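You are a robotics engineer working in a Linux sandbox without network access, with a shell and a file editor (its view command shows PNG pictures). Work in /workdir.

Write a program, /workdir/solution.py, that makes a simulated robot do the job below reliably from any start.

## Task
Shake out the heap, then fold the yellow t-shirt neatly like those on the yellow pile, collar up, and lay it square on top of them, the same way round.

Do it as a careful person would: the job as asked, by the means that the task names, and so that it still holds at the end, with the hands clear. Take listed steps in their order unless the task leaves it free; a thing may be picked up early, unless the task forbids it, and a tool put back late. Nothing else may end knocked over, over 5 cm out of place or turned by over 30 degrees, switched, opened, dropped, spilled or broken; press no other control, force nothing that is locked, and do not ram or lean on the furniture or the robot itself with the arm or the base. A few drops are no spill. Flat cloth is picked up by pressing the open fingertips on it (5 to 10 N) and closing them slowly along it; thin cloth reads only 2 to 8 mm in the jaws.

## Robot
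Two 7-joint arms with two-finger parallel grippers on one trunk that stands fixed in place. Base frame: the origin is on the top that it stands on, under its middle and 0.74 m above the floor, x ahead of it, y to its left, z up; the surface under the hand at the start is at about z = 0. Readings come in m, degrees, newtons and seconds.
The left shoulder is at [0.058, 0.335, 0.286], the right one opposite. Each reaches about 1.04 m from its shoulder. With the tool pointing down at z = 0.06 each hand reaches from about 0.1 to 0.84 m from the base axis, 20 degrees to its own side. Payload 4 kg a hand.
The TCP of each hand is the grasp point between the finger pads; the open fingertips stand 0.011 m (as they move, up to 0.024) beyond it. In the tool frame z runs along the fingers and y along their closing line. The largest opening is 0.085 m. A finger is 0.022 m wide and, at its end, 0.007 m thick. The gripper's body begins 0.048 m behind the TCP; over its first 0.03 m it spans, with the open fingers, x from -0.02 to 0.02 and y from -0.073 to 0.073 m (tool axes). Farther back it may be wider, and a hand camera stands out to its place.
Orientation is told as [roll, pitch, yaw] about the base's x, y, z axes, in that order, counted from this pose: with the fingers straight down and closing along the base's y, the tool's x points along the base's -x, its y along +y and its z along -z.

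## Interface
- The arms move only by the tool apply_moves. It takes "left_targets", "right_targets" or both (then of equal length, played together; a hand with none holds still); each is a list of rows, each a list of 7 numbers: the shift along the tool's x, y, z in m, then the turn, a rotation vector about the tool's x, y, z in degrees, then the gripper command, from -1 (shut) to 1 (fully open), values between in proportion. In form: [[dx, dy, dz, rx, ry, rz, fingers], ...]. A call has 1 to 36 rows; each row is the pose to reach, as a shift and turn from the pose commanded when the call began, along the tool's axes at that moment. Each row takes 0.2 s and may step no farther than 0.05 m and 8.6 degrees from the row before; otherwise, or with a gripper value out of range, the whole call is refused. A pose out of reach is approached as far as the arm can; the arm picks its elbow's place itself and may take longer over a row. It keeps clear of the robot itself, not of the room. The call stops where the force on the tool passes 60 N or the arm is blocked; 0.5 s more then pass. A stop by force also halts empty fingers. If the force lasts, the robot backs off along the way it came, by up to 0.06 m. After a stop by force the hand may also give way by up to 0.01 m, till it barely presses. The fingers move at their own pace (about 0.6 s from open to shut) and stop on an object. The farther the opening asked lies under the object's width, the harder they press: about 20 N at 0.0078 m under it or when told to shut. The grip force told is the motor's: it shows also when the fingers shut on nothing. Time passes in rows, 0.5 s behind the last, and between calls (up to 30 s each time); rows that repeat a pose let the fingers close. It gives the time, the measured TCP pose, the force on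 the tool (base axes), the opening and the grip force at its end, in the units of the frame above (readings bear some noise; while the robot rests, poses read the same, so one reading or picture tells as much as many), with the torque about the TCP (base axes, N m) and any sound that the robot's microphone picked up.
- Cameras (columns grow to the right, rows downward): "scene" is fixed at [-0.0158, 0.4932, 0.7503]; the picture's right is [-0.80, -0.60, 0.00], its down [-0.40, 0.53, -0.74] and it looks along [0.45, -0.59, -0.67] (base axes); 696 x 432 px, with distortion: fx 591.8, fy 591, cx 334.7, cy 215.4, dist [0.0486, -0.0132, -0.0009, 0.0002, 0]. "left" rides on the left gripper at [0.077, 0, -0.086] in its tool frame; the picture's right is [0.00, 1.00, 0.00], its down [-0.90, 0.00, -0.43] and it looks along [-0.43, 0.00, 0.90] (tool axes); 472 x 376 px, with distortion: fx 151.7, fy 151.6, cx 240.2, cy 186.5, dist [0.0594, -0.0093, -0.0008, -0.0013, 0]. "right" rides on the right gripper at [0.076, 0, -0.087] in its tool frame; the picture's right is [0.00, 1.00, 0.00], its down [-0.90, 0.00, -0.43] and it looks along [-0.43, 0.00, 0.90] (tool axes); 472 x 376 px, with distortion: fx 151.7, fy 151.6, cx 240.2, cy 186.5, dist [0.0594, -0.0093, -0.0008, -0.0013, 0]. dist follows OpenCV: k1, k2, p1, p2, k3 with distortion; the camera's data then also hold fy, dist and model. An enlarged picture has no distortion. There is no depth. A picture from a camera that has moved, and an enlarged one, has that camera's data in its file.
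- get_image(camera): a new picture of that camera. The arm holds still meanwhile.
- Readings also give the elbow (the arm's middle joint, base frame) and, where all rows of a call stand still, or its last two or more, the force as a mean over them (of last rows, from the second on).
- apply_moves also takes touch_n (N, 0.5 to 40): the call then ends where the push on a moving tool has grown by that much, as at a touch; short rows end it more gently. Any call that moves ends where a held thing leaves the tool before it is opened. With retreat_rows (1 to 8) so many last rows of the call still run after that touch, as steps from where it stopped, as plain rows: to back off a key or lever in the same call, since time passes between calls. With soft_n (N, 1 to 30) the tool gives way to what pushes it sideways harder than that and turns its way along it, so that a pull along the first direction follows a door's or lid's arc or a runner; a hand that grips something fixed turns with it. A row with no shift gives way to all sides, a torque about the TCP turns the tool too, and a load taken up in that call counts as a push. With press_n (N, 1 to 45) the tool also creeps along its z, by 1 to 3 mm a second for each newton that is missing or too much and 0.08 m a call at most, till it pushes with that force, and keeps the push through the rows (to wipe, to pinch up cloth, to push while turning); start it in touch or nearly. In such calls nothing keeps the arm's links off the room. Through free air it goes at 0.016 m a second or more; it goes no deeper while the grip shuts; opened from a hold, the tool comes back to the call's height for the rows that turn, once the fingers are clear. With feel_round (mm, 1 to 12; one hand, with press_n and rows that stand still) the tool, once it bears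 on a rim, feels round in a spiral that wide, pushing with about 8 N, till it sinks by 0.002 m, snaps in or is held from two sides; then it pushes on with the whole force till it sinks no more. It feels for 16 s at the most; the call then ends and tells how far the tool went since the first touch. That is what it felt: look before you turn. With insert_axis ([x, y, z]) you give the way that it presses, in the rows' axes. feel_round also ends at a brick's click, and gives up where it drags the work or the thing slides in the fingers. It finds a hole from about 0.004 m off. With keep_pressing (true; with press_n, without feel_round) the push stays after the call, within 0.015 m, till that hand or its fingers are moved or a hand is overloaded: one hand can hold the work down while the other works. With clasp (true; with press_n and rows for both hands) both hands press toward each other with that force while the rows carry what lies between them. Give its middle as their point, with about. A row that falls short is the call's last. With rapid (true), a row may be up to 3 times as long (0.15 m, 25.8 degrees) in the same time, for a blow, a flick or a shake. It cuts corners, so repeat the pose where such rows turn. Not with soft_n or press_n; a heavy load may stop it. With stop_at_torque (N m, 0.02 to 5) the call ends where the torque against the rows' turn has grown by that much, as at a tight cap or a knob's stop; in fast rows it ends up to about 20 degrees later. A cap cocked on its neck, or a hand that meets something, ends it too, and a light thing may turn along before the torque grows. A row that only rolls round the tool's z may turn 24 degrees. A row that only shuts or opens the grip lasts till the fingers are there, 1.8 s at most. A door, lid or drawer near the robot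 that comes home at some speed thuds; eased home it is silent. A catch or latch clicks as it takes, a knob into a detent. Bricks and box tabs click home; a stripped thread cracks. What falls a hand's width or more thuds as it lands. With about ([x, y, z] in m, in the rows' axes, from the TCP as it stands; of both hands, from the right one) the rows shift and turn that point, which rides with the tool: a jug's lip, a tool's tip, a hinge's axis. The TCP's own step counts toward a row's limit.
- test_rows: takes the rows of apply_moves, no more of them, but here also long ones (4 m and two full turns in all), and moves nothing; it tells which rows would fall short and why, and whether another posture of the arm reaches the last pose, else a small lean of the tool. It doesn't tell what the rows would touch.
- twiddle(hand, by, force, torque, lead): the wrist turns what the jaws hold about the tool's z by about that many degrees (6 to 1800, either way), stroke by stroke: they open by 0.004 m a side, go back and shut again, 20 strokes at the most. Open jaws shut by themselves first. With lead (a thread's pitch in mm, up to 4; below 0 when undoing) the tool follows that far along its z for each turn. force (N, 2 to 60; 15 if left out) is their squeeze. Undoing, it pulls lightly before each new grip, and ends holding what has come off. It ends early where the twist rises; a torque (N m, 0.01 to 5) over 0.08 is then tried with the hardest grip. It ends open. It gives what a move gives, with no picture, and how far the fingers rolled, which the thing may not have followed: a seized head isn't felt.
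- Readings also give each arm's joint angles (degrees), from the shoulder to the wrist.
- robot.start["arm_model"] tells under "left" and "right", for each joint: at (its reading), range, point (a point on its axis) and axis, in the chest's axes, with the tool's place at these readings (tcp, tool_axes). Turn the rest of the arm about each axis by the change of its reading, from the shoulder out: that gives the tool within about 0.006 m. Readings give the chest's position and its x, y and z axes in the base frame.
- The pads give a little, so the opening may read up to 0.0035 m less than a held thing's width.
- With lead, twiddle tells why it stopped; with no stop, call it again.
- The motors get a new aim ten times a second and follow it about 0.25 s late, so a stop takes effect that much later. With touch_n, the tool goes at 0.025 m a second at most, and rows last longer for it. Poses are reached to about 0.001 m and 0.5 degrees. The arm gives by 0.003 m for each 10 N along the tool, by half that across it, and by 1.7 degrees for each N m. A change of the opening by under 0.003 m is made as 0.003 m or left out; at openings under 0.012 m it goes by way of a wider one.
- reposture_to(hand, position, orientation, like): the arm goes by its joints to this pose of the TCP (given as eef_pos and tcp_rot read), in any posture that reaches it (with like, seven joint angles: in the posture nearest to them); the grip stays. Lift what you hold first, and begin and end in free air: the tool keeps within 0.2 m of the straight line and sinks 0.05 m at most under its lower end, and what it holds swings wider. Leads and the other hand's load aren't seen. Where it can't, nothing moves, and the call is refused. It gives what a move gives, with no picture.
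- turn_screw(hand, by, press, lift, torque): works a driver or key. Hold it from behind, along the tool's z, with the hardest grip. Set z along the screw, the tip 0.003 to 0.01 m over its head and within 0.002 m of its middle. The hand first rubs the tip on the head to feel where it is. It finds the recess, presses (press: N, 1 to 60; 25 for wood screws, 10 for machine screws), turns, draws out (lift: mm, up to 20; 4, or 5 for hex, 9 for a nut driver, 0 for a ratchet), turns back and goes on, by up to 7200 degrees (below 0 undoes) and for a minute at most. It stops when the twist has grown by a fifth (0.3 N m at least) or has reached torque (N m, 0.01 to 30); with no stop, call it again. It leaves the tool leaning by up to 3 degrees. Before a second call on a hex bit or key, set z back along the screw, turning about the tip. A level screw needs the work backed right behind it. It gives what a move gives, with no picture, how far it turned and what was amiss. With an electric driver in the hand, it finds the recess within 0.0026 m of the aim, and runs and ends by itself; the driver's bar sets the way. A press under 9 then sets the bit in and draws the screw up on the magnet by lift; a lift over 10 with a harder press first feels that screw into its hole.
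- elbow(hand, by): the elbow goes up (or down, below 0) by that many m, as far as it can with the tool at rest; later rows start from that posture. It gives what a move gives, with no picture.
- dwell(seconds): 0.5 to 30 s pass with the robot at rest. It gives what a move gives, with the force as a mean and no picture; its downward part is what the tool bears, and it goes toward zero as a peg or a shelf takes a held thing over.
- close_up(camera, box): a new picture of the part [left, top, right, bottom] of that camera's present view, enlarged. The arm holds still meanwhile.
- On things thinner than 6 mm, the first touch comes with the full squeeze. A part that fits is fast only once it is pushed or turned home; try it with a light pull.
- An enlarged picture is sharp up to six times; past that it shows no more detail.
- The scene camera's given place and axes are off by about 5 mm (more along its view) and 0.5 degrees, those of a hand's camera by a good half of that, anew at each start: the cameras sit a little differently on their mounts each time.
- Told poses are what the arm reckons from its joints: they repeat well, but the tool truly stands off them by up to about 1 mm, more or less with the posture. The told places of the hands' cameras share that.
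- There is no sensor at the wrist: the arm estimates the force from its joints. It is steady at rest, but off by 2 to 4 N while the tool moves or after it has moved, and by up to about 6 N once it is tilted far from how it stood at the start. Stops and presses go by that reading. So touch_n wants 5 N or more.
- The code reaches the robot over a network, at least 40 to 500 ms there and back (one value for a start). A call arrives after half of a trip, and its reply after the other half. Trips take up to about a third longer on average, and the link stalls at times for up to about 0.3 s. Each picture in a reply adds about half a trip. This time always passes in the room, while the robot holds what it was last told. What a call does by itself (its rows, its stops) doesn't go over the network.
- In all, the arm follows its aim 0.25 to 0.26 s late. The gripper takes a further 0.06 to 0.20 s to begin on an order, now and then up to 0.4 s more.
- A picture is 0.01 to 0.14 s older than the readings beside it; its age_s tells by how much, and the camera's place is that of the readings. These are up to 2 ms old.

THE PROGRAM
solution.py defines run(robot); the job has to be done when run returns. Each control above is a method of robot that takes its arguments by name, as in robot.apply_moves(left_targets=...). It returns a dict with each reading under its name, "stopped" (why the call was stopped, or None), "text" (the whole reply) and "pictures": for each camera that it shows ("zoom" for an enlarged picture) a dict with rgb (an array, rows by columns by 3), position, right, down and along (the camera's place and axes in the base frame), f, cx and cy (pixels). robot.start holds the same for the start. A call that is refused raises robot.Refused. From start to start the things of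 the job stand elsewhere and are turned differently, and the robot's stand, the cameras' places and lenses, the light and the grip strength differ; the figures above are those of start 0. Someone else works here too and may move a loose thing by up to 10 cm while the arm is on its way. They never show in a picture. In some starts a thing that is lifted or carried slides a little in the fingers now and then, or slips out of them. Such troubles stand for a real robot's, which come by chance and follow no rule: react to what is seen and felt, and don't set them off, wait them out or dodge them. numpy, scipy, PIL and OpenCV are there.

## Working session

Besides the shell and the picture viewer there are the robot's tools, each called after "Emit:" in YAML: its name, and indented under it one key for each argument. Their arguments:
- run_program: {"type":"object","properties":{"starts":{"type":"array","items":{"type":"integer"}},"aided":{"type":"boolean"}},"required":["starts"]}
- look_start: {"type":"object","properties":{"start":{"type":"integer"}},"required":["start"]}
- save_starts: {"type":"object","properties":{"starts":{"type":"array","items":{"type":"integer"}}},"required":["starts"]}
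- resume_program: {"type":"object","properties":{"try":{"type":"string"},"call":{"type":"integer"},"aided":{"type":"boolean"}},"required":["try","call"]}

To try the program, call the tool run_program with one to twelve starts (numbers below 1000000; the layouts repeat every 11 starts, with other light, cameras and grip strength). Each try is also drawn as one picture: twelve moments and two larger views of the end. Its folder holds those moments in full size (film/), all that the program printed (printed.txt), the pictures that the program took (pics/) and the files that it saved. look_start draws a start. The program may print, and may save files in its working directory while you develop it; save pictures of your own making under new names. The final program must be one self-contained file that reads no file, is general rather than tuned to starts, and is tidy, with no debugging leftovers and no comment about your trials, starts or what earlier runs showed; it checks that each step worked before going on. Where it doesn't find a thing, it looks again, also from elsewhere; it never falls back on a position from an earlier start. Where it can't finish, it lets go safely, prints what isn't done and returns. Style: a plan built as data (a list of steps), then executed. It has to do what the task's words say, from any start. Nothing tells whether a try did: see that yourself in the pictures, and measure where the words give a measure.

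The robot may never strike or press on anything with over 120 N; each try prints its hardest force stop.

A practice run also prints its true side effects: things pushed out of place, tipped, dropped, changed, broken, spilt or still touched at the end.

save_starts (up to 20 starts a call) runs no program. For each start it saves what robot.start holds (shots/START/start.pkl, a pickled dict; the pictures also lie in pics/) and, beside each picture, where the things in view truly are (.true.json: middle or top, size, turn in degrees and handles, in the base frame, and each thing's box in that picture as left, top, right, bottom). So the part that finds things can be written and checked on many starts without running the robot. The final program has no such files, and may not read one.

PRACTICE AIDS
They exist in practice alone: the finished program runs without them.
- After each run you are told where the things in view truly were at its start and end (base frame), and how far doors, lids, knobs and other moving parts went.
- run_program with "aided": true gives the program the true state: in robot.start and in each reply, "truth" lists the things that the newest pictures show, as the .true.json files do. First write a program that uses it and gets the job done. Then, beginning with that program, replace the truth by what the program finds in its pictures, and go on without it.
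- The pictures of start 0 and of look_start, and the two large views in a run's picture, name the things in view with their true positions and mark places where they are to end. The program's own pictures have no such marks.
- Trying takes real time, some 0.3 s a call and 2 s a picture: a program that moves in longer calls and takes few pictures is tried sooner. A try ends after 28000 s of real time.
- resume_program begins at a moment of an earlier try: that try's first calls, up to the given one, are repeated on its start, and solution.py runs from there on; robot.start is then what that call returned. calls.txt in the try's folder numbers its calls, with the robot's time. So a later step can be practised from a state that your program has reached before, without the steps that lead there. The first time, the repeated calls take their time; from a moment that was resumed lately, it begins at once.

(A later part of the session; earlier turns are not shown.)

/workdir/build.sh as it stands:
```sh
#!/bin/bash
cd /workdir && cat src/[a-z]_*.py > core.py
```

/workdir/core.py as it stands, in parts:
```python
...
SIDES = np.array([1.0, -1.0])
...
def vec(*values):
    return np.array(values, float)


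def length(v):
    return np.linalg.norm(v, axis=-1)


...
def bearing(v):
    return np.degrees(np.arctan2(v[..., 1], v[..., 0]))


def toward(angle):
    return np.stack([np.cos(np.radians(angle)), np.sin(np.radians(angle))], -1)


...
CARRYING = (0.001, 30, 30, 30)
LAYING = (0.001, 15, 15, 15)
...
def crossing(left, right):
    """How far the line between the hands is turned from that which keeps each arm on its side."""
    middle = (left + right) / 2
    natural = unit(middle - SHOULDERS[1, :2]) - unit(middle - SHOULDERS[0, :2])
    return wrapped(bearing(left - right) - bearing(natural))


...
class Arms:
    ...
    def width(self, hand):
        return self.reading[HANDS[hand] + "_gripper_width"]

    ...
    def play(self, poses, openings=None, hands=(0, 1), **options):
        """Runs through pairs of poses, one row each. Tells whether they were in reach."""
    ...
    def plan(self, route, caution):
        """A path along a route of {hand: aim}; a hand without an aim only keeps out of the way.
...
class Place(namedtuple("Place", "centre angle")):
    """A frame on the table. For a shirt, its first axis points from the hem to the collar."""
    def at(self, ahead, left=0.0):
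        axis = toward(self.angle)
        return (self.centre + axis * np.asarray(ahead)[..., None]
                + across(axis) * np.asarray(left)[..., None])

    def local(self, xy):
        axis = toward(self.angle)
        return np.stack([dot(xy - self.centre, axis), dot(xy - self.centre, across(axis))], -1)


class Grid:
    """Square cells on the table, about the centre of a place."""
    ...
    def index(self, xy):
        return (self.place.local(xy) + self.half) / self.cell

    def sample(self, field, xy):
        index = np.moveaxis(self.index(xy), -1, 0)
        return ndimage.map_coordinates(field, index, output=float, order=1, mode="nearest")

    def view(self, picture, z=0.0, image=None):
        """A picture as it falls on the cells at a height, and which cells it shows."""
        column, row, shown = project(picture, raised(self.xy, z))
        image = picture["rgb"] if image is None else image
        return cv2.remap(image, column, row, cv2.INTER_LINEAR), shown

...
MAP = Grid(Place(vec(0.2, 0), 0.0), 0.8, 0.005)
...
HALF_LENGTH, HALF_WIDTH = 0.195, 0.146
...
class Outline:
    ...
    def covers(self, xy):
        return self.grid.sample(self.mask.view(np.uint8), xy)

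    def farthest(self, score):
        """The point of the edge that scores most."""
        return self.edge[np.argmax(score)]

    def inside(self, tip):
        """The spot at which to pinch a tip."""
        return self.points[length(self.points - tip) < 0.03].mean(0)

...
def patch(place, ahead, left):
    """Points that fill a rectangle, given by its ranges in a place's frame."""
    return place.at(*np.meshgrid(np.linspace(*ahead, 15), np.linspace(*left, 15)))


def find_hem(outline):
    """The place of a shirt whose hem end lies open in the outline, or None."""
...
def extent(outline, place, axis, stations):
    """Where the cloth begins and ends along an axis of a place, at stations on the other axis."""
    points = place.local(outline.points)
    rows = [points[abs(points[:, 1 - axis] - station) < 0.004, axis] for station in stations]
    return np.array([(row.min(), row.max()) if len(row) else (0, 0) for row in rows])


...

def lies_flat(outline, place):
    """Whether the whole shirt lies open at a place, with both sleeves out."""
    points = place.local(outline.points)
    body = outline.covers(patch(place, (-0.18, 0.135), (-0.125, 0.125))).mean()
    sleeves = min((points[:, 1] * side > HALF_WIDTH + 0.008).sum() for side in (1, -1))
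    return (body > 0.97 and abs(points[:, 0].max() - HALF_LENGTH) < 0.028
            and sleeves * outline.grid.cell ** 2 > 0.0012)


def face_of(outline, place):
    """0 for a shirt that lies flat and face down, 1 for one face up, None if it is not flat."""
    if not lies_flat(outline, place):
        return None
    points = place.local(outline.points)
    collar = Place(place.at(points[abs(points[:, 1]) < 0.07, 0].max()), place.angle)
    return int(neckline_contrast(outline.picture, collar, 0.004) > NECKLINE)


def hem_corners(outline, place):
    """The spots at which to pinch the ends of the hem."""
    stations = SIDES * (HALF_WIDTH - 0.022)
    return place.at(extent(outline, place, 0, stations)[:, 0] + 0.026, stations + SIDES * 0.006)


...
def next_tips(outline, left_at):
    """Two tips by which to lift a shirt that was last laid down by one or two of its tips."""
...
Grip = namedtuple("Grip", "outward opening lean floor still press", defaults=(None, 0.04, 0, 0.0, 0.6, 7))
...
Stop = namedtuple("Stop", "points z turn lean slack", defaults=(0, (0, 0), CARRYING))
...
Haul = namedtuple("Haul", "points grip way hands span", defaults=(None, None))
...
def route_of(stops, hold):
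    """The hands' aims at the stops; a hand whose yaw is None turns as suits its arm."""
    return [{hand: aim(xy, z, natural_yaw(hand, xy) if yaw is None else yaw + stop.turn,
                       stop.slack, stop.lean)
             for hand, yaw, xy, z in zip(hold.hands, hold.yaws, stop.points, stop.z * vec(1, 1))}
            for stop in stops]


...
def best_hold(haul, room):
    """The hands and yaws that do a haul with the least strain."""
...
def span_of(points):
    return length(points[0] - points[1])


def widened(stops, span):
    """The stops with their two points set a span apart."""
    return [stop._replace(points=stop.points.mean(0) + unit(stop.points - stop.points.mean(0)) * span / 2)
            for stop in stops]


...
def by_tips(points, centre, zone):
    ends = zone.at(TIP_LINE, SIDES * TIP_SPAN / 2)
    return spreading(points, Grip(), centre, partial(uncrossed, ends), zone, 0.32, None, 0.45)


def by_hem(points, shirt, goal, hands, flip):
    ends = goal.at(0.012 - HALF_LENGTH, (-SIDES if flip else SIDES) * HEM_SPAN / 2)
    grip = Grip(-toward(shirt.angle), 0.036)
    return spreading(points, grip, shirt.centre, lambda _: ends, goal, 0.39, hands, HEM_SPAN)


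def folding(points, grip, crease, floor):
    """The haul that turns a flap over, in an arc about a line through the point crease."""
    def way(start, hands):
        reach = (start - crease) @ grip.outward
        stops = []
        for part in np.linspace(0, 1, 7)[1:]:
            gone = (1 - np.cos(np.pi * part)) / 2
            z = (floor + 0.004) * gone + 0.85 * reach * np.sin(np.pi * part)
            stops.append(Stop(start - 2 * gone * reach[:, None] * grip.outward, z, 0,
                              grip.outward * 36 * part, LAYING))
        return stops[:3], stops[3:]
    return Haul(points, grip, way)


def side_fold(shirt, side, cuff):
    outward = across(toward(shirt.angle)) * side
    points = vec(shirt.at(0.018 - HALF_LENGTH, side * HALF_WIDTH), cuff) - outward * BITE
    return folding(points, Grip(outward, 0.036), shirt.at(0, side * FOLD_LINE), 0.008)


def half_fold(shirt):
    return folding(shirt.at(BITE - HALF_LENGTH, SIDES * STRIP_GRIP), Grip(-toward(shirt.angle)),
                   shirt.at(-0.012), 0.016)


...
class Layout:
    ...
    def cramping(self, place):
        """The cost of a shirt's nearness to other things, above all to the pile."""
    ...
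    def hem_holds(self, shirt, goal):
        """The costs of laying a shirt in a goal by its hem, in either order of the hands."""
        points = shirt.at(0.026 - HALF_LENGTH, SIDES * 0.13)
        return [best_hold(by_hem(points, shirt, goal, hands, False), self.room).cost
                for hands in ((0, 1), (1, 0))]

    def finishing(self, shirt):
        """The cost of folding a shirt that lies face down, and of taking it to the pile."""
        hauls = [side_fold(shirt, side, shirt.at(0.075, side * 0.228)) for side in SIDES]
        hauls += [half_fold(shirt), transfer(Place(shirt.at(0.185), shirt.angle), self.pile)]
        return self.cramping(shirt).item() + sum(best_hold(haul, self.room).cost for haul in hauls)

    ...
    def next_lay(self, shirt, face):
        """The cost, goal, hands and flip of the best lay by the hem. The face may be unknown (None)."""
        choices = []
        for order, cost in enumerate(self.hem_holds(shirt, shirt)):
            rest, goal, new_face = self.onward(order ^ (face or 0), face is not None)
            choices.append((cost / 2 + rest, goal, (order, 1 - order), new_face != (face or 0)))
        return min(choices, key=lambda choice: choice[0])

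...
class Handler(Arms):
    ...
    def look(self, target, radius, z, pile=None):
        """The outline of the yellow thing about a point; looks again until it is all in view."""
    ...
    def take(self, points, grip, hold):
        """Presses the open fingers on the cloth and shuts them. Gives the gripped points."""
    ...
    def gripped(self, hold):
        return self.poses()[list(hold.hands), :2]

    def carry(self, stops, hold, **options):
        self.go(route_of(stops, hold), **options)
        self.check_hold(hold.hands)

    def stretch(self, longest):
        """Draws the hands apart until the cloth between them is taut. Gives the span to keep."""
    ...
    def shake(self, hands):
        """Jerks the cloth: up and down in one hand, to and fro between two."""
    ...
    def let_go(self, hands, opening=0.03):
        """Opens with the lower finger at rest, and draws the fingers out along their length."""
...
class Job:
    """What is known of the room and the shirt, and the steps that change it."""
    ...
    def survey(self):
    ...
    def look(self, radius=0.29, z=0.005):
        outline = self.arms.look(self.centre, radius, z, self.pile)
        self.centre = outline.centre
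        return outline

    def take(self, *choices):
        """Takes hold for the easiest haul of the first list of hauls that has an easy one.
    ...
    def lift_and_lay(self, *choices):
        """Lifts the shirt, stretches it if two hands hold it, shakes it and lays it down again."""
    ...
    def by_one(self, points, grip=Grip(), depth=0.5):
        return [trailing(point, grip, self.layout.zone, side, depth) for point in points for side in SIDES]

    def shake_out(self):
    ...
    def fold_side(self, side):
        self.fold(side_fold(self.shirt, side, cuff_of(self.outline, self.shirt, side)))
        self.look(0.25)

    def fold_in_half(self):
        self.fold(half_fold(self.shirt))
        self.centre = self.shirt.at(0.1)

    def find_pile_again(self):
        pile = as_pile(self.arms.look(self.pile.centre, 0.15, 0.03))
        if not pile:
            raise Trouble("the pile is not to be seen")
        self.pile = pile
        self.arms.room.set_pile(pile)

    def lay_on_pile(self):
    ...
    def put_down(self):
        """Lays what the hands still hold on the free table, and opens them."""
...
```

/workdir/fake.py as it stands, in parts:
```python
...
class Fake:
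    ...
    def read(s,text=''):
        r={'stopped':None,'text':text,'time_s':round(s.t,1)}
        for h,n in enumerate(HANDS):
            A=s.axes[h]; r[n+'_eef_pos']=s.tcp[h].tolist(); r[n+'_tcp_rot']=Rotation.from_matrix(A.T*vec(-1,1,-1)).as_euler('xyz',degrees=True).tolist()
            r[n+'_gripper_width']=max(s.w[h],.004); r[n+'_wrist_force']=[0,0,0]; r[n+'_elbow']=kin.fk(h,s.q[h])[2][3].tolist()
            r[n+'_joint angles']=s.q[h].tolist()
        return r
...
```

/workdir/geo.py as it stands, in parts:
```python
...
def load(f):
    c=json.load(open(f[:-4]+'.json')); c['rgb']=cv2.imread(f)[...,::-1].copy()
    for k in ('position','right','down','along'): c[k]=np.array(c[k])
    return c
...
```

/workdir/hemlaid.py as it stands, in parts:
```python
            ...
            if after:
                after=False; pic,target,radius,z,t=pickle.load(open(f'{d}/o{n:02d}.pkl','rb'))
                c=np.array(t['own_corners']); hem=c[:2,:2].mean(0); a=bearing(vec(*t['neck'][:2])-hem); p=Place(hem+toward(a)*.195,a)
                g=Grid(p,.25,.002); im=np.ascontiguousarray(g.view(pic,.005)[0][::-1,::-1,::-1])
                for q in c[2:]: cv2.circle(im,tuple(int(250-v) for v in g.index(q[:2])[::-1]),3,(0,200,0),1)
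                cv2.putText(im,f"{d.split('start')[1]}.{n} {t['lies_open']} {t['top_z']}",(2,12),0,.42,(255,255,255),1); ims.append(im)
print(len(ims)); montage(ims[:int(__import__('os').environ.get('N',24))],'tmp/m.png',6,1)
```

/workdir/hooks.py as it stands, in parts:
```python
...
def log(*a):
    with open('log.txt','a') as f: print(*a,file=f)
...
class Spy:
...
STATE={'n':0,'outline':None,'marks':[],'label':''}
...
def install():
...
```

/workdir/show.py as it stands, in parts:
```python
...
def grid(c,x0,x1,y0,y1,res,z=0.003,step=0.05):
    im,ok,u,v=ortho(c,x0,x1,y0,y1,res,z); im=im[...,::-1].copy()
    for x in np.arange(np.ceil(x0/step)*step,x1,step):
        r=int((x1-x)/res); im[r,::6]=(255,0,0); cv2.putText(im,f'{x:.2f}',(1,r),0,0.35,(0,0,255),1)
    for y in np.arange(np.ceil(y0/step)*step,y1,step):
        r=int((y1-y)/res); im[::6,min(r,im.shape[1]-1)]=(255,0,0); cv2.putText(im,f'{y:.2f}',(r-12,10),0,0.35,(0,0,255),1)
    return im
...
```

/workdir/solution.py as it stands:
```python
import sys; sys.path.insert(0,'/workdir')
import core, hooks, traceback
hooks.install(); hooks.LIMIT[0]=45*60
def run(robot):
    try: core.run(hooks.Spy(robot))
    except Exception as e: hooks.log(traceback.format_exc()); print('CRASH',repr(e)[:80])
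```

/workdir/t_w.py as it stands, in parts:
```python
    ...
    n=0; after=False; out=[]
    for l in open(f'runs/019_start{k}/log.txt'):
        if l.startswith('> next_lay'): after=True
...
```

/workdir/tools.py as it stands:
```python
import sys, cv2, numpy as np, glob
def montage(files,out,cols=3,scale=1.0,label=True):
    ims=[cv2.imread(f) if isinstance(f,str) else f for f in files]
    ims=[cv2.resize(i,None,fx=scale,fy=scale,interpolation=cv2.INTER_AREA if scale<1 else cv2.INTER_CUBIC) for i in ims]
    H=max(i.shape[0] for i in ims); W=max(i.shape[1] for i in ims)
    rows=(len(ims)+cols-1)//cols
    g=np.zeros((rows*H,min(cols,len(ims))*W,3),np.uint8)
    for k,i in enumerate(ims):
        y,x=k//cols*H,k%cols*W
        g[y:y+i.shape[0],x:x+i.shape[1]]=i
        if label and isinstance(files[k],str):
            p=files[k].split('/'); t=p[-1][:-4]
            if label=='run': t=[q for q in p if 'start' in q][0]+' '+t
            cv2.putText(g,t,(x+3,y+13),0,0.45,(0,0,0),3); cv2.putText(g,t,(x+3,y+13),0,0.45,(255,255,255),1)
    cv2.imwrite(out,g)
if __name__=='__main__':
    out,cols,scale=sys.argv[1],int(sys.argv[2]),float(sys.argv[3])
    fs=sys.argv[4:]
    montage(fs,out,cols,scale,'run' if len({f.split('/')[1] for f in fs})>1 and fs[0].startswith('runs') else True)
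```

```bash
cd /workdir; export OMP_NUM_THREADS=1 OPENBLAS_NUM_THREADS=1; python3 - <<'E'
p='src/e_cloth.py'; s=open(p).read()
old=s[s.index('def lies_flat'):s.index('def face_of')]
new='''def lies_flat(outline, place):
    """Whether the whole shirt lies open at a place, with both sleeves showing."""
    points = place.local(outline.points)
    body = outline.covers(patch(place, (-0.18, 0.135), (-0.125, 0.125))).mean()
    sleeves = min(((points[:, 1] * side > HALF_WIDTH + 0.004) & (points[:, 0] > 0.03)).sum()
                  for side in SIDES)
    return (body > 0.985 and abs(points[:, 0].max() - HALF_LENGTH) < 0.02
            and sleeves * outline.grid.cell ** 2 > 0.0006)


'''
s=s.replace(old,new); open(p,'w').write(s)
p='src/f_haul.py'; s=open(p).read()
old=s[s.index('def folding'):s.index('def side_fold')]
new='''def folding(points, grip, crease, floor):
    """The haul that turns a flap over, in an arc about a line through the point crease."""
    reach = (points - crease) @ grip.outward
    ends = points - 2 * reach[:, None] * grip.outward

    def way(start, hands):
        stops = []
        for part in np.linspace(0, 1, 7)[1:]:
            gone = (1 - np.cos(np.pi * part)) / 2
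            z = (floor + 0.004) * gone + 0.85 * reach * np.sin(np.pi * part)
            stops.append(Stop(start + (ends - start) * gone, z, 0, grip.outward * 36 * part, LAYING))
        return stops[:3], stops[3:]
    return Haul(points, grip, way)


'''
s=s.replace(old,new)
s=s.replace("shirt.at(-0.012), 0.016)","shirt.at(-0.015), 0.016)")
open(p,'w').write(s)
E
./build.sh
cat > e1.py <<'E'
import sys; sys.path.insert(0,'/workdir')
import core, hooks, traceback
from core import *
from hooks import log, STATE
hooks.install(); hooks.LIMIT[0]=55*60
GR={'A':(.026,.036,0,.6),'B':(.016,.028,0,.6),'C':(.02,.036,18,.25),'D':(.012,.036,18,.1)}
def cat(drag,mu=.6,L=.37):
    out=[]
    for l in (0,.05,.1,.16,.25):
        s=L-l; a=max(mu*l,1e-5); out.append((l+a*np.arcsinh(s/a)+drag*min(1,l/.16),np.hypot(s,a)-a))
    out+= [(L+drag,.014),(L+drag+.02,.012)]
    o=np.array(out); o[:,0]=o[-1,0]-o[:,0]; o[0,1]+=.02; return o
LAY={'1':(np.array([(.42,.39),(.137,.117),(0,.012)]),1),'2':(cat(.02),1),'3':(cat(.09),1),
     '4':(np.array([(.42,.39),(.42,.22),(.2,.2),(.1,.1),(.03,.014),(0,.012)]),1),'5':(cat(.05),2.6),'6':(np.array([(.3,.39),(.42,.3),(.4,.2),(.2,.16),(.03,.014),(0,.012)]),1)}
def relay(job,outline,place,goal,hands,flip,g,l,lean,shake):
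    arms=job.arms; bite,op,ln,still=GR[g]; st=SIDES*(HALF_WIDTH-.022)
    pts=place.at(extent(outline,place,0,st)[:,0]+bite,st+SIDES*.006)
    h=by_hem(pts,place,goal,hands,flip); h=h._replace(grip=Grip(h.grip.outward,op,ln,still=still))
    haul,hold,up,down=job.take([h]); w=[arms.width(k) for k in (0,1)]
    arms.carry(up,hold); span=min(arms.stretch(.285),.28)
    if shake: arms.shake(hold.hands)
    path,speed=LAY[l]; inward=toward(goal.angle); end=widened(down,span)[-1].points
    stops=[Stop(end+inward*x,z,up[-1].turn,inward*lean*np.clip(1-z/.25,0,1),LAYING if z<.02 else CARRYING) for x,z in path]
    arms.carry(stops[:1],hold,rest=3)
    if speed>1:
        p,_=arms.plan(route_of(stops[1:],hold),0); d=np.r_[0,np.cumsum(length(np.diff(p[...,:3],axis=0)).max(-1)+1e-6)]
        arms.play(interp1d(d,p,axis=0)(np.linspace(0,d[-1],6)[1:]),rapid=True)
    else: arms.carry(stops[1:],hold)
    job.left_at=arms.gripped(hold); job.centre=goal.centre; arms.let_go(hold.hands)
    return w,span
def run(robot):
    try:
        job=Job(hooks.Spy(robot)); job.survey(); job.shake_out(); rng=np.random.default_rng(hooks.START); idx=[66,70,71,77,81,82,88,92,93,99,103,104].index(hooks.START)
        goal=Place(vec(.48,.05),262.); n=0; areas=[]; tag=None
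        for _ in range(20):
            outline=job.look(); place=find_hem(outline)
            if tag: log('VAR',STATE['n'],*tag); tag=None
            if place:
                face=face_of(outline,place)
                if n>=6 and face==0 or n>=9: break
                costs=job.layout.hem_holds(place,goal); order=int(np.argmin(costs)); hands=(order,1-order)
                flip=bool(order)
                if n>=6: _,goal,hands,flip=job.layout.next_lay(place,face)
                g='ABCD'[(idx+n)%4]; l='123456'[(idx//2+n)%6] if n<6 else '2'; lean=[32,10,32,50][rng.integers(4)]; shake=int(rng.integers(3)>0)
                try: tag=(g,l,lean,shake,*relay(job,outline,place,goal,hands,flip,g,l,lean,shake))
                except Trouble as e: log('VARFAIL',g,l,e); job.put_down()
                n+=1; continue
            far = outline.inside(outline.farthest(length(outline.edge - job.left_at.mean(0))))
            tips = vec(*(outline.inside(tip) for tip in next_tips(outline, job.left_at)))
            if len(job.left_at) == 1 and span_of(tips) < 0.39: job.lift_and_lay(job.by_one([far]), job.by_one(tips))
            else: job.lift_and_lay([by_tips(tips, outline.centre, job.layout.zone)], job.by_one(tips))
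        job.shirt,job.outline=place,outline
        job.fold_side(1); job.fold_side(-1); job.fold_in_half(); job.find_pile_again(); job.lay_on_pile()
    except Exception as e: hooks.log(traceback.format_exc()); print('CRASH',repr(e)[:80])
E
cp e1.py solution.py; grep -n "ends = goal.at" -A3 src/f_haul.py; python3 - <<'E'
import sys; sys.argv=['x']
import os; os.makedirs('/workdir/tmp/x',exist_ok=True); os.chdir('/workdir/tmp/x'); sys.path.insert(0,'/workdir')
import e1, pickle
from core import *
print(e1.cat(.02).round(3).tolist(), e1.cat(.09).round(3).tolist())
goal=Place(vec(.48,.05),262.)
for k in (0,4,5):
    L=pickle.load(open(f'/workdir/tmp/lay{k}.pkl','rb')); print(k,L.cramping(goal),L.hem_holds(goal,goal),L.finishing(goal), crossing(*goal.at(-.18,SIDES*.13)))
E
```

```text
143:    ends = goal.at(0.012 - HALF_LENGTH, (-SIDES if flip else SIDES) * HEM_SPAN / 2)
144-    grip = Grip(-toward(shirt.angle), 0.036)
145-    return spreading(points, grip, shirt.centre, lambda _: ends, goal, 0.39, hands, HEM_SPAN)
146-
[[0.41, 0.39], [0.262, 0.291], [0.165, 0.217], [0.084, 0.135], [0.03, 0.042], [0.02, 0.014], [0.0, 0.012]] [[0.48, 0.39], [0.31, 0.291], [0.191, 0.217], [0.084, 0.135], [0.03, 0.042], [0.02, 0.014], [0.0, 0.012]]
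0 [68.52535874] [10000.0, np.float64(16.28887108964612)] 140.06267036329504 -117.06534660365928
4 [1.74830236] [10000.0, np.float64(16.28887108964612)] 70.16249151225735 -117.06534660365928
5 [43.69570202] [10000.0, np.float64(16.476314623153538)] 112.04416560109676 -117.06534660365928
```

```bash
cd /workdir; export OMP_NUM_THREADS=1 OPENBLAS_NUM_THREADS=1; python3 - <<'E'
s=open('e1.py').read()
s=s.replace("""                costs=job.layout.hem_holds(place,goal); order=int(np.argmin(costs)); hands=(order,1-order)
                flip=bool(order)
""","""                hands,flip=min((((1,0),False),((0,1),True)),key=lambda c:best_hold(by_hem(hem_corners(outline,place),place,goal,*c),job.arms.room).cost)
""").replace("Place(vec(.48,.05),262.)","Place(vec(.505,.03),255.)")
open('e1.py','w').write(s)
import pickle
from core import *
goal=Place(vec(.505,.03),255.)
for k in (0,4,5):
    L=pickle.load(open(f'/workdir/tmp/lay{k}.pkl','rb')); print(k,L.cramping(goal),L.hem_holds(goal,goal),L.finishing(goal), MAP.sample(L.room.from_tall,goal.at(.29,SIDES*.2)))
E
cp e1.py solution.py
```

```text
0 [16.84615219] [10000.0, np.float64(17.771516966179654)] 85.07228589451593 [0.02236834 0.30778323]
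4 [0.07863928] [10000.0, np.float64(22.39169812252654)] 67.41713275262383 [0.02250908 0.30633003]
5 [5.3774237] [10000.0, np.float64(17.957251726829213)] 73.26982425819773 [0.02574717 0.31223059]
```

Emit:
run_program:
  starts: [66,70,71,77,81,82,88,92,93,99,103,104]
  aided: true

```text
start 66: the program ran to its end; ended at 709 s after 287 calls; force stops 0; side effects: none; picture: runs/020_start66/film.png
truly, at the start (base frame, m): yellow t-shirt middle [0.273, -0.249, 0.03], its own corners (two of the hem, then the upper outer ends) [[0.254, -0.194, 0.002], [0.319, -0.184, 0.002], [0.352, -0.245, 0.002], [0.246, -0.274, 0.001]], the middle of its top edge [0.325, -0.247, 0.038], 21% lying open; folded yellow t-shirt middle [0.256, 0.16, 0.03], turned -82.0 degrees; steel collar middle [0.348, -0.42, 0.006], turned -94.0 degrees; moistener leaflet middle [0.571, -0.545, 0.133], turned -90.0 degrees; folded yellow t-shirt middle [0.25, 0.167, 0.01], turned -85.0 degrees; moistener foot middle [0.238, -0.42, 0.008], turned -90.0 degrees; felt wick middle [0.383, -0.55, 0.009], turned -90.0 degrees
truly, at the end (base frame, m): yellow t-shirt middle [0.538, 0.008, 0.012], its own corners (two of the hem, then the upper outer ends) [[0.557, -0.043, 0.035], [0.647, -0.163, 0.002], [0.548, -0.099, 0.001], [0.445, 0.2, 0.02]], the middle of its top edge [0.527, 0.01, 0.033], 43% lying open; folded yellow t-shirt middle [0.256, 0.16, 0.03], turned -82.0 degrees; folded yellow t-shirt middle [0.25, 0.167, 0.01], turned -85.0 degrees
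CRASH AttributeError("'NoneType' object has no attribute 'local'")

start 70: the program ran to its end; ended at 666 s after 288 calls; force stops 1, the hardest at 77 N; side effects: none; picture: runs/020_start70/film.png
truly, at the start (base frame, m): yellow t-shirt middle [0.288, -0.241, 0.035], its own corners (two of the hem, then the upper outer ends) [[0.309, -0.33, 0.015], [0.322, -0.246, 0.002], [0.36, -0.171, 0.001], [0.198, -0.28, 0.004]], the middle of its top edge [0.247, -0.155, 0.004], 22% lying open; folded yellow t-shirt middle [0.172, 0.154, 0.03], turned -87.0 degrees; steel collar middle [0.348, -0.42, 0.006], turned -94.0 degrees; folded yellow t-shirt middle [0.166, 0.158, 0.01], turned -89.0 degrees
truly, at the end (base frame, m): yellow t-shirt middle [0.364, -0.11, 0.015], its own corners (two of the hem, then the upper outer ends) [[0.412, -0.214, 0.019], [0.288, -0.145, 0.026], [0.362, -0.129, 0.017], [0.425, -0.138, 0.026]], the middle of its top edge [0.316, -0.189, 0.002], 29% lying open; steel collar middle [0.348, -0.42, 0.006], turned -94.0 degrees; moistener foot middle [0.238, -0.42, 0.008], turned -90.0 degrees; folded yellow t-shirt middle [0.172, 0.154, 0.03], turned -87.0 degrees; folded yellow t-shirt middle [0.166, 0.158, 0.01], turned -89.0 degrees; white roller middle [0.307, -0.55, 0.022], turned 1.0 degrees; felt wick middle [0.383, -0.55, 0.009], turned -90.0 degrees; roller chock middle [0.308, -0.55, 0.006], turned -90.0 degrees; blue well middle [0.223, -0.55, 0.026], turned -87.0 degrees; moistener leaflet middle [0.572, -0.545, 0.133], turned -90.0 degrees
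CRASH Trouble('stopped in row 21 (left hand): the force on the tool passed its limit a

start 71: the program ran to its end; ended at 441 s after 178 calls; force stops 1, the hardest at 60 N; side effects: none; picture: runs/020_start71/film.png
truly, at the start (base frame, m): yellow t-shirt middle [0.278, -0.239, 0.035], its own corners (two of the hem, then the upper outer ends) [[0.257, -0.15, 0.015], [0.244, -0.234, 0.002], [0.206, -0.309, 0.001], [0.368, -0.2, 0.004]], the middle of its top edge [0.319, -0.325, 0.004], 22% lying open; steel collar middle [0.348, -0.42, 0.006], turned -94.0 degrees; moistener leaflet middle [0.571, -0.545, 0.133], turned -90.0 degrees; folded yellow t-shirt middle [0.232, 0.144, 0.03], turned -112.0 degrees; folded yellow t-shirt middle [0.224, 0.15, 0.01], turned -115.0 degrees; moistener foot middle [0.238, -0.42, 0.008], turned -90.0 degrees; felt wick middle [0.383, -0.55, 0.009], turned -90.0 degrees; white roller middle [0.306, -0.55, 0.022], turned 1.0 degrees
truly, at the end (base frame, m): yellow t-shirt middle [0.575, -0.206, 0.022], its own corners (two of the hem, then the upper outer ends) [[0.506, -0.132, 0.017], [0.722, -0.226, 0.045], [0.721, -0.217, 0.002], [0.364, -0.205, 0.009]], the middle of its top edge [0.552, -0.21, 0.002], 28% lying open; steel collar middle [0.348, -0.42, 0.006], turned -94.0 degrees; moistener foot middle [0.238, -0.42, 0.008], turned -90.0 degrees; moistener leaflet middle [0.571, -0.545, 0.133], turned -90.0 degrees; felt wick middle [0.383, -0.55, 0.009], turned -90.0 degrees; white roller middle [0.306, -0.55, 0.022], turned 1.0 degrees; roller chock middle [0.308, -0.55, 0.006], turned -90.0 degrees; blue well middle [0.223, -0.55, 0.026], turned -87.0 degrees; folded yellow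 t-shirt middle [0.232, 0.144, 0.03], turned -112.0 degrees; folded yellow t-shirt middle [0.224, 0.15, 0.01], turned -115.0 degrees
CRASH Trouble('stopped in row 18 (right hand): the force on the tool passed its limit

start 77: the program ran to its end; ended at 483 s after 212 calls; force stops 0; side effects: none; picture: runs/020_start77/film.png
truly, at the start (base frame, m): yellow t-shirt middle [0.273, -0.249, 0.03], its own corners (two of the hem, then the upper outer ends) [[0.254, -0.194, 0.002], [0.32, -0.184, 0.002], [0.353, -0.245, 0.002], [0.246, -0.274, 0.001]], the middle of its top edge [0.325, -0.247, 0.038], 21% lying open; folded yellow t-shirt middle [0.256, 0.16, 0.03], turned -82.0 degrees; folded yellow t-shirt middle [0.249, 0.167, 0.01], turned -85.0 degrees; steel collar middle [0.348, -0.42, 0.006], turned -94.0 degrees
truly, at the end (base frame, m): yellow t-shirt middle [0.249, 0.151, 0.061], its own corners (two of the hem, then the upper outer ends) [[0.356, 0.213, 0.052], [0.371, 0.101, 0.044], [0.237, 0.106, 0.057], [0.181, 0.187, 0.085]], the middle of its top edge [0.304, 0.109, 0.077], 31% lying open; folded yellow t-shirt middle [0.256, 0.16, 0.03], turned -82.0 degrees; folded yellow t-shirt middle [0.249, 0.167, 0.01], turned -85.0 degrees

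start 81: the program ran to its end; ended at 548 s after 242 calls; force stops 1, the hardest at 63 N; side effects: child tee is still touched; picture: runs/020_start81/film.png
truly, at the start (base frame, m): yellow t-shirt middle [0.287, -0.241, 0.035], its own corners (two of the hem, then the upper outer ends) [[0.309, -0.33, 0.015], [0.322, -0.246, 0.002], [0.359, -0.171, 0.001], [0.198, -0.28, 0.004]], the middle of its top edge [0.247, -0.155, 0.004], 22% lying open; steel collar middle [0.348, -0.42, 0.006], turned -94.0 degrees; moistener leaflet middle [0.571, -0.545, 0.133], turned -90.0 degrees; folded yellow t-shirt middle [0.172, 0.154, 0.03], turned -87.0 degrees; moistener foot middle [0.238, -0.42, 0.008], turned -90.0 degrees; folded yellow t-shirt middle [0.166, 0.158, 0.01], turned -89.0 degrees; felt wick middle [0.383, -0.55, 0.009], turned -90.0 degrees; white roller middle [0.306, -0.55, 0.022], turned 1.0 degrees; roller chock middle [0.308, -0.55, 0.006], turned -90.0 degrees
truly, at the end (base frame, m): yellow t-shirt middle [0.474, -0.043, 0.013], its own corners (two of the hem, then the upper outer ends) [[0.394, -0.119, 0.005], [0.54, -0.146, 0.021], [0.528, -0.08, 0.013], [0.467, -0.091, 0.009]], the middle of its top edge [0.453, -0.138, 0.002], 30% lying open; steel collar middle [0.348, -0.42, 0.006], turned -94.0 degrees; folded yellow t-shirt middle [0.172, 0.154, 0.03], turned -87.0 degrees; folded yellow t-shirt middle [0.166, 0.158, 0.01], turned -89.0 degrees; moistener foot middle [0.238, -0.42, 0.008], turned -90.0 degrees; moistener leaflet middle [0.571, -0.545, 0.133], turned -90.0 degrees; felt wick middle [0.383, -0.55, 0.009], turned -90.0 degrees
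CRASH Trouble('stopped in row 16 (left hand): the force on the tool passed its limit a

start 82: the program ran to its end; ended at 432 s after 178 calls; force stops 0; side effects: none; picture: runs/020_start82/film.png
truly, at the start (base frame, m): yellow t-shirt middle [0.278, -0.239, 0.035], its own corners (two of the hem, then the upper outer ends) [[0.257, -0.15, 0.015], [0.244, -0.234, 0.002], [0.206, -0.309, 0.001], [0.368, -0.2, 0.004]], the middle of its top edge [0.319, -0.325, 0.004], 22% lying open; steel collar middle [0.348, -0.42, 0.006], turned -94.0 degrees; moistener leaflet middle [0.571, -0.545, 0.133], turned -90.0 degrees; folded yellow t-shirt middle [0.232, 0.144, 0.03], turned -112.0 degrees; folded yellow t-shirt middle [0.224, 0.15, 0.01], turned -115.0 degrees; moistener foot middle [0.238, -0.42, 0.008], turned -90.0 degrees; felt wick middle [0.383, -0.55, 0.009], turned -90.0 degrees; white roller middle [0.306, -0.55, 0.022], turned 1.0 degrees; roller chock middle [0.308, -0.55, 0.006], turned -90.0 degrees
truly, at the end (base frame, m): yellow t-shirt middle [0.263, 0.126, 0.05], its own corners (two of the hem, then the upper outer ends) [[0.309, 0.165, 0.074], [0.31, 0.071, 0.074], [0.273, 0.062, 0.043], [0.324, 0.151, 0.045]], the middle of its top edge [0.304, 0.058, 0.003], 30% lying open; folded yellow t-shirt middle [0.232, 0.144, 0.03], turned -112.0 degrees; folded yellow t-shirt middle [0.224, 0.15, 0.01], turned -115.0 degrees

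start 88: the program ran to its end; ended at 691 s after 273 calls; force stops 0; side effects: child tee is still touched; picture: runs/020_start88/film.png
truly, at the start (base frame, m): yellow t-shirt middle [0.273, -0.249, 0.03], its own corners (two of the hem, then the upper outer ends) [[0.254, -0.194, 0.002], [0.32, -0.184, 0.002], [0.353, -0.245, 0.002], [0.246, -0.274, 0.001]], the middle of its top edge [0.325, -0.247, 0.038], 21% lying open; folded yellow t-shirt middle [0.256, 0.16, 0.03], turned -82.0 degrees; folded yellow t-shirt middle [0.249, 0.167, 0.01], turned -85.0 degrees
truly, at the end (base frame, m): yellow t-shirt middle [0.462, -0.106, 0.268], its own corners (two of the hem, then the upper outer ends) [[0.499, -0.16, 0.407], [0.503, -0.16, 0.391], [0.498, -0.083, 0.146], [0.425, -0.185, 0.178]], the middle of its top edge [0.448, -0.09, 0.123], 16% lying open; moistener foot middle [0.238, -0.42, 0.008], turned -90.0 degrees; steel collar middle [0.348, -0.42, 0.006], turned -94.0 degrees; white roller middle [0.307, -0.55, 0.022], turned 1.0 degrees; blue well middle [0.223, -0.55, 0.026], turned -87.0 degrees; roller chock middle [0.308, -0.55, 0.006], turned -90.0 degrees; felt wick middle [0.383, -0.55, 0.009], turned -90.0 degrees
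CRASH SystemError('dev time cap')

start 92: the program ran to its end; ended at 448 s after 204 calls; force stops 0; side effects: none; picture: runs/020_start92/film.png
truly, at the start (base frame, m): yellow t-shirt middle [0.288, -0.241, 0.035], its own corners (two of the hem, then the upper outer ends) [[0.309, -0.33, 0.015], [0.322, -0.246, 0.002], [0.36, -0.171, 0.001], [0.198, -0.28, 0.004]], the middle of its top edge [0.247, -0.155, 0.004], 22% lying open; folded yellow t-shirt middle [0.172, 0.154, 0.03], turned -87.0 degrees; steel collar middle [0.348, -0.42, 0.006], turned -94.0 degrees; folded yellow t-shirt middle [0.166, 0.158, 0.01], turned -89.0 degrees; moistener foot middle [0.238, -0.42, 0.008], turned -90.0 degrees
truly, at the end (base frame, m): yellow t-shirt middle [0.193, 0.125, 0.052], its own corners (two of the hem, then the upper outer ends) [[0.253, 0.21, 0.058], [0.246, 0.104, 0.08], [0.253, 0.107, 0.054], [0.147, 0.109, 0.055]], the middle of its top edge [0.221, 0.034, 0.003], 30% lying open; folded yellow t-shirt middle [0.172, 0.154, 0.03], turned -87.0 degrees; folded yellow t-shirt middle [0.166, 0.158, 0.01], turned -89.0 degrees; moistener foot middle [0.238, -0.42, 0.008], turned -90.0 degrees; steel collar middle [0.348, -0.42, 0.006], turned -94.0 degrees; white roller middle [0.307, -0.55, 0.022], turned 1.0 degrees; blue well middle [0.223, -0.55, 0.026], turned -87.0 degrees; roller chock middle [0.308, -0.55, 0.006], turned -90.0 degrees; felt wick middle [0.383, -0.55, 0.009], turned -90.0 degrees

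start 93: the program ran to its end; ended at 740 s after 327 calls; force stops 0; side effects: none; picture: runs/020_start93/film.png
truly, at the start (base frame, m): yellow t-shirt middle [0.278, -0.239, 0.035], its own corners (two of the hem, then the upper outer ends) [[0.257, -0.15, 0.015], [0.244, -0.234, 0.002], [0.206, -0.309, 0.001], [0.368, -0.2, 0.004]], the middle of its top edge [0.319, -0.325, 0.004], 22% lying open; folded yellow t-shirt middle [0.232, 0.144, 0.03], turned -112.0 degrees; folded yellow t-shirt middle [0.224, 0.15, 0.01], turned -115.0 degrees; steel collar middle [0.348, -0.42, 0.006], turned -94.0 degrees; moistener leaflet middle [0.571, -0.545, 0.133], turned -90.0 degrees; moistener foot middle [0.238, -0.42, 0.008], turned -90.0 degrees
truly, at the end (base frame, m): yellow t-shirt middle [0.221, 0.152, 0.052], its own corners (two of the hem, then the upper outer ends) [[0.33, 0.191, 0.073], [0.297, 0.052, 0.066], [0.253, 0.175, 0.047], [0.131, 0.173, 0.01]], the middle of its top edge [0.233, 0.069, 0.063], 35% lying open; folded yellow t-shirt middle [0.24, 0.14, 0.03], turned -114.0 degrees; folded yellow t-shirt middle [0.225, 0.149, 0.01], turned -115.0 degrees

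start 99: the program ran to its end; ended at 456 s after 218 calls; force stops 0; side effects: none; picture: runs/020_start99/film.png
truly, at the start (base frame, m): yellow t-shirt middle [0.273, -0.249, 0.03], its own corners (two of the hem, then the upper outer ends) [[0.254, -0.194, 0.002], [0.319, -0.184, 0.002], [0.352, -0.245, 0.002], [0.246, -0.274, 0.001]], the middle of its top edge [0.325, -0.247, 0.038], 21% lying open; folded yellow t-shirt middle [0.256, 0.16, 0.03], turned -82.0 degrees; folded yellow t-shirt middle [0.25, 0.167, 0.01], turned -85.0 degrees; steel collar middle [0.348, -0.42, 0.006], turned -94.0 degrees
truly, at the end (base frame, m): yellow t-shirt middle [0.239, 0.146, 0.057], its own corners (two of the hem, then the upper outer ends) [[0.335, 0.223, 0.07], [0.357, 0.094, 0.056], [0.26, 0.092, 0.058], [0.116, 0.123, 0.004]], the middle of its top edge [0.3, 0.123, 0.073], 33% lying open; folded yellow t-shirt middle [0.256, 0.16, 0.03], turned -82.0 degrees; folded yellow t-shirt middle [0.25, 0.167, 0.01], turned -85.0 degrees

start 103: the program ran to its end; ended at 384 s after 154 calls; force stops 0; side effects: none; picture: runs/020_start103/film.png
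truly, at the start (base frame, m): yellow t-shirt middle [0.288, -0.241, 0.035], its own corners (two of the hem, then the upper outer ends) [[0.309, -0.33, 0.015], [0.322, -0.246, 0.002], [0.36, -0.171, 0.001], [0.198, -0.28, 0.004]], the middle of its top edge [0.247, -0.155, 0.004], 22% lying open; folded yellow t-shirt middle [0.172, 0.154, 0.03], turned -87.0 degrees; folded yellow t-shirt middle [0.166, 0.158, 0.01], turned -89.0 degrees; steel collar middle [0.348, -0.42, 0.006], turned -94.0 degrees
truly, at the end (base frame, m): yellow t-shirt middle [0.208, 0.131, 0.053], its own corners (two of the hem, then the upper outer ends) [[0.28, 0.224, 0.057], [0.273, 0.085, 0.068], [0.226, 0.085, 0.042], [0.204, 0.084, 0.042]], the middle of its top edge [0.302, 0.115, 0.002], 28% lying open; folded yellow t-shirt middle [0.172, 0.154, 0.03], turned -87.0 degrees; folded yellow t-shirt middle [0.166, 0.158, 0.01], turned -89.0 degrees

start 104: the program ran to its end; ended at 635 s after 260 calls; force stops 0; side effects: child tee is still touched; picture: runs/020_start104/film.png
truly, at the start (base frame, m): yellow t-shirt middle [0.278, -0.239, 0.035], its own corners (two of the hem, then the upper outer ends) [[0.257, -0.15, 0.015], [0.244, -0.234, 0.002], [0.206, -0.309, 0.001], [0.368, -0.2, 0.004]], the middle of its top edge [0.319, -0.325, 0.004], 22% lying open; folded yellow t-shirt middle [0.232, 0.144, 0.03], turned -112.0 degrees; folded yellow t-shirt middle [0.224, 0.15, 0.01], turned -115.0 degrees; steel collar middle [0.348, -0.42, 0.006], turned -94.0 degrees; moistener foot middle [0.238, -0.42, 0.008], turned -90.0 degrees
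truly, at the end (base frame, m): yellow t-shirt middle [0.451, -0.019, 0.014], its own corners (two of the hem, then the upper outer ends) [[0.446, -0.07, 0.05], [0.478, -0.135, 0.002], [0.431, -0.19, 0.016], [0.444, 0.228, 0.002]], the middle of its top edge [0.396, -0.003, 0.018], 38% lying open; folded yellow t-shirt middle [0.232, 0.144, 0.03], turned -112.0 degrees; folded yellow t-shirt middle [0.224, 0.15, 0.01], turned -115.0 degrees; steel collar middle [0.348, -0.42, 0.006], turned -94.0 degrees; moistener foot middle [0.238, -0.42, 0.008], turned -90.0 degrees; felt wick middle [0.383, -0.55, 0.009], turned -90.0 degrees; white roller middle [0.307, -0.55, 0.022], turned 1.0 degrees; moistener leaflet middle [0.572, -0.545, 0.133], turned -90.0 degrees; roller chock middle [0.308, -0.55, 0.006], turned -90.0 degrees; blue well middle [0.223, -0.55, 0.026], turned -87.0 degrees
CRASH Trouble('a hand holds no cloth')
```

```bash
cd /workdir; cat > var.py <<'E'
"""var.py RUN sortkey : looks tagged VAR, in the shirt's frame"""
import sys,glob,pickle,re
from core import *
from tools import montage
rows=[]
for d in sorted(glob.glob(f'runs/{sys.argv[1]}_start*')):
    for l in open(d+'/log.txt'):
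        if l.startswith('VARFAIL'): print(d[-3:],l.strip()[:110])
        if l.startswith('VAR '):
            f=l.split(); n=int(f[1]); pic,target,radius,z,t=pickle.load(open(f'{d}/o{n:02d}.pkl','rb'))
            c=np.array(t['own_corners']); hem=c[:2,:2].mean(0); a=bearing(vec(*t['neck'][:2])-hem); p=Place(hem+toward(a)*.195,a)
            g=Grid(p,.25,.0025); im=np.ascontiguousarray(g.view(pic,.005)[0][::-1,::-1,::-1])[8:-12]
            w=re.findall(r'0\.00\d+',l)
            cv2.putText(im,f"{d.split('start')[1]}.{n} {f[2]}{f[3]} l{f[4]} s{f[5]} "+' '.join(str(round(float(v)*1e4)) for v in w[:2]),(2,11),0,.4,(255,255,255),1)
            rows.append((f[2],f[3],int(f[4]),int(f[5]),abs(p.local(c[2:,:2])[:,1]).round(2),t['lies_open'],round(float(length(vec(*t['neck'][:2])-hem)),3),im))
k=int(sys.argv[2]); rows.sort(key=lambda r:(r[k],r[1-k])); 
for key in sorted({r[k] for r in rows}):
    rs=[r for r in rows if r[k]==key and r[5]>.8]; v=np.concatenate([r[4] for r in rs]); print(key,len(rs),'of',sum(r[k]==key for r in rows),'open',np.mean([r[5] for r in rs]).round(3),'tips out',(v>.205).mean().round(2),'mean v',v.mean().round(3),'len',np.mean([r[6] for r in rs]).round(3))
a,b=int(sys.argv[3]),int(sys.argv[4]); print(len(rows)); montage([r[-1] for r in rows[a:b]],'tmp/m.png',8,1)
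E
python3 var.py 020 0 0 40 | grep -v VARF; python3 var.py 020 1 0 40
```

```text
A 16 of 17 open 0.915 tips out 0.22 mean v 0.173 len 0.362
B 14 of 14 open 0.898 tips out 0.11 mean v 0.155 len 0.36
C 8 of 10 open 0.9 tips out 0.12 mean v 0.16 len 0.36
D 1 of 1 open 0.9 tips out 0.0 mean v 0.13 len 0.368
42
103 VARFAIL C 6 a hand holds no cloth
103 VARFAIL D 1 a hand holds no cloth
103 VARFAIL C 4 a hand holds no cloth
103 VARFAIL D 5 a hand holds no cloth
104 VARFAIL D 6 a hand holds no cloth
104 VARFAIL D 4 a hand holds no cloth
104 VARFAIL A 5 a hand fell short
t66 VARFAIL B 2 a hand fell short
t66 VARFAIL C 3 a hand fell short
t70 VARFAIL D 3 a hand holds no cloth
t70 VARFAIL D 2 a hand holds no cloth
t71 VARFAIL D 3 a hand holds no cloth
t71 VARFAIL D 1 a hand holds no cloth
t71 VARFAIL A 2 there is no clear way for the arms
t77 VARFAIL D 2 a hand holds no cloth
t77 VARFAIL C 5 a hand holds no cloth
t77 VARFAIL D 6 a hand holds no cloth
t81 VARFAIL B 4 stopped in row 2 (left hand): the arm was blocked (arm near the other arm); the commanded pose is 
t81 VARFAIL D 6 a hand holds no cloth
t82 VARFAIL B 3 a hand holds no cloth
t82 VARFAIL C 4 a hand holds no cloth
t82 VARFAIL D 5 a hand holds no cloth
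t82 VARFAIL C 2 a hand holds no cloth
t88 VARFAIL C 4 stopped in row 21 (left hand): the held thing left the tool; the commanded pose is now the measure
t92 VARFAIL D 4 a hand holds no cloth
t92 VARFAIL C 1 a hand holds no cloth
t92 VARFAIL D 2 a hand holds no cloth
t93 VARFAIL D 2 a hand holds no cloth
t93 VARFAIL B 4 a hand fell short
t93 VARFAIL C 2 a hand holds no cloth
t93 VARFAIL D 2 a hand holds no cloth
1 8 of 8 open 0.93 tips out 0.12 mean v 0.162 len 0.37
2 11 of 11 open 0.9 tips out 0.14 mean v 0.161 len 0.37
3 6 of 7 open 0.917 tips out 0.08 mean v 0.155 len 0.368
4 4 of 4 open 0.902 tips out 0.25 mean v 0.161 len 0.365
5 6 of 6 open 0.912 tips out 0.17 mean v 0.161 len 0.369
6 4 of 6 open 0.847 tips out 0.25 mean v 0.185 len 0.29
42
```

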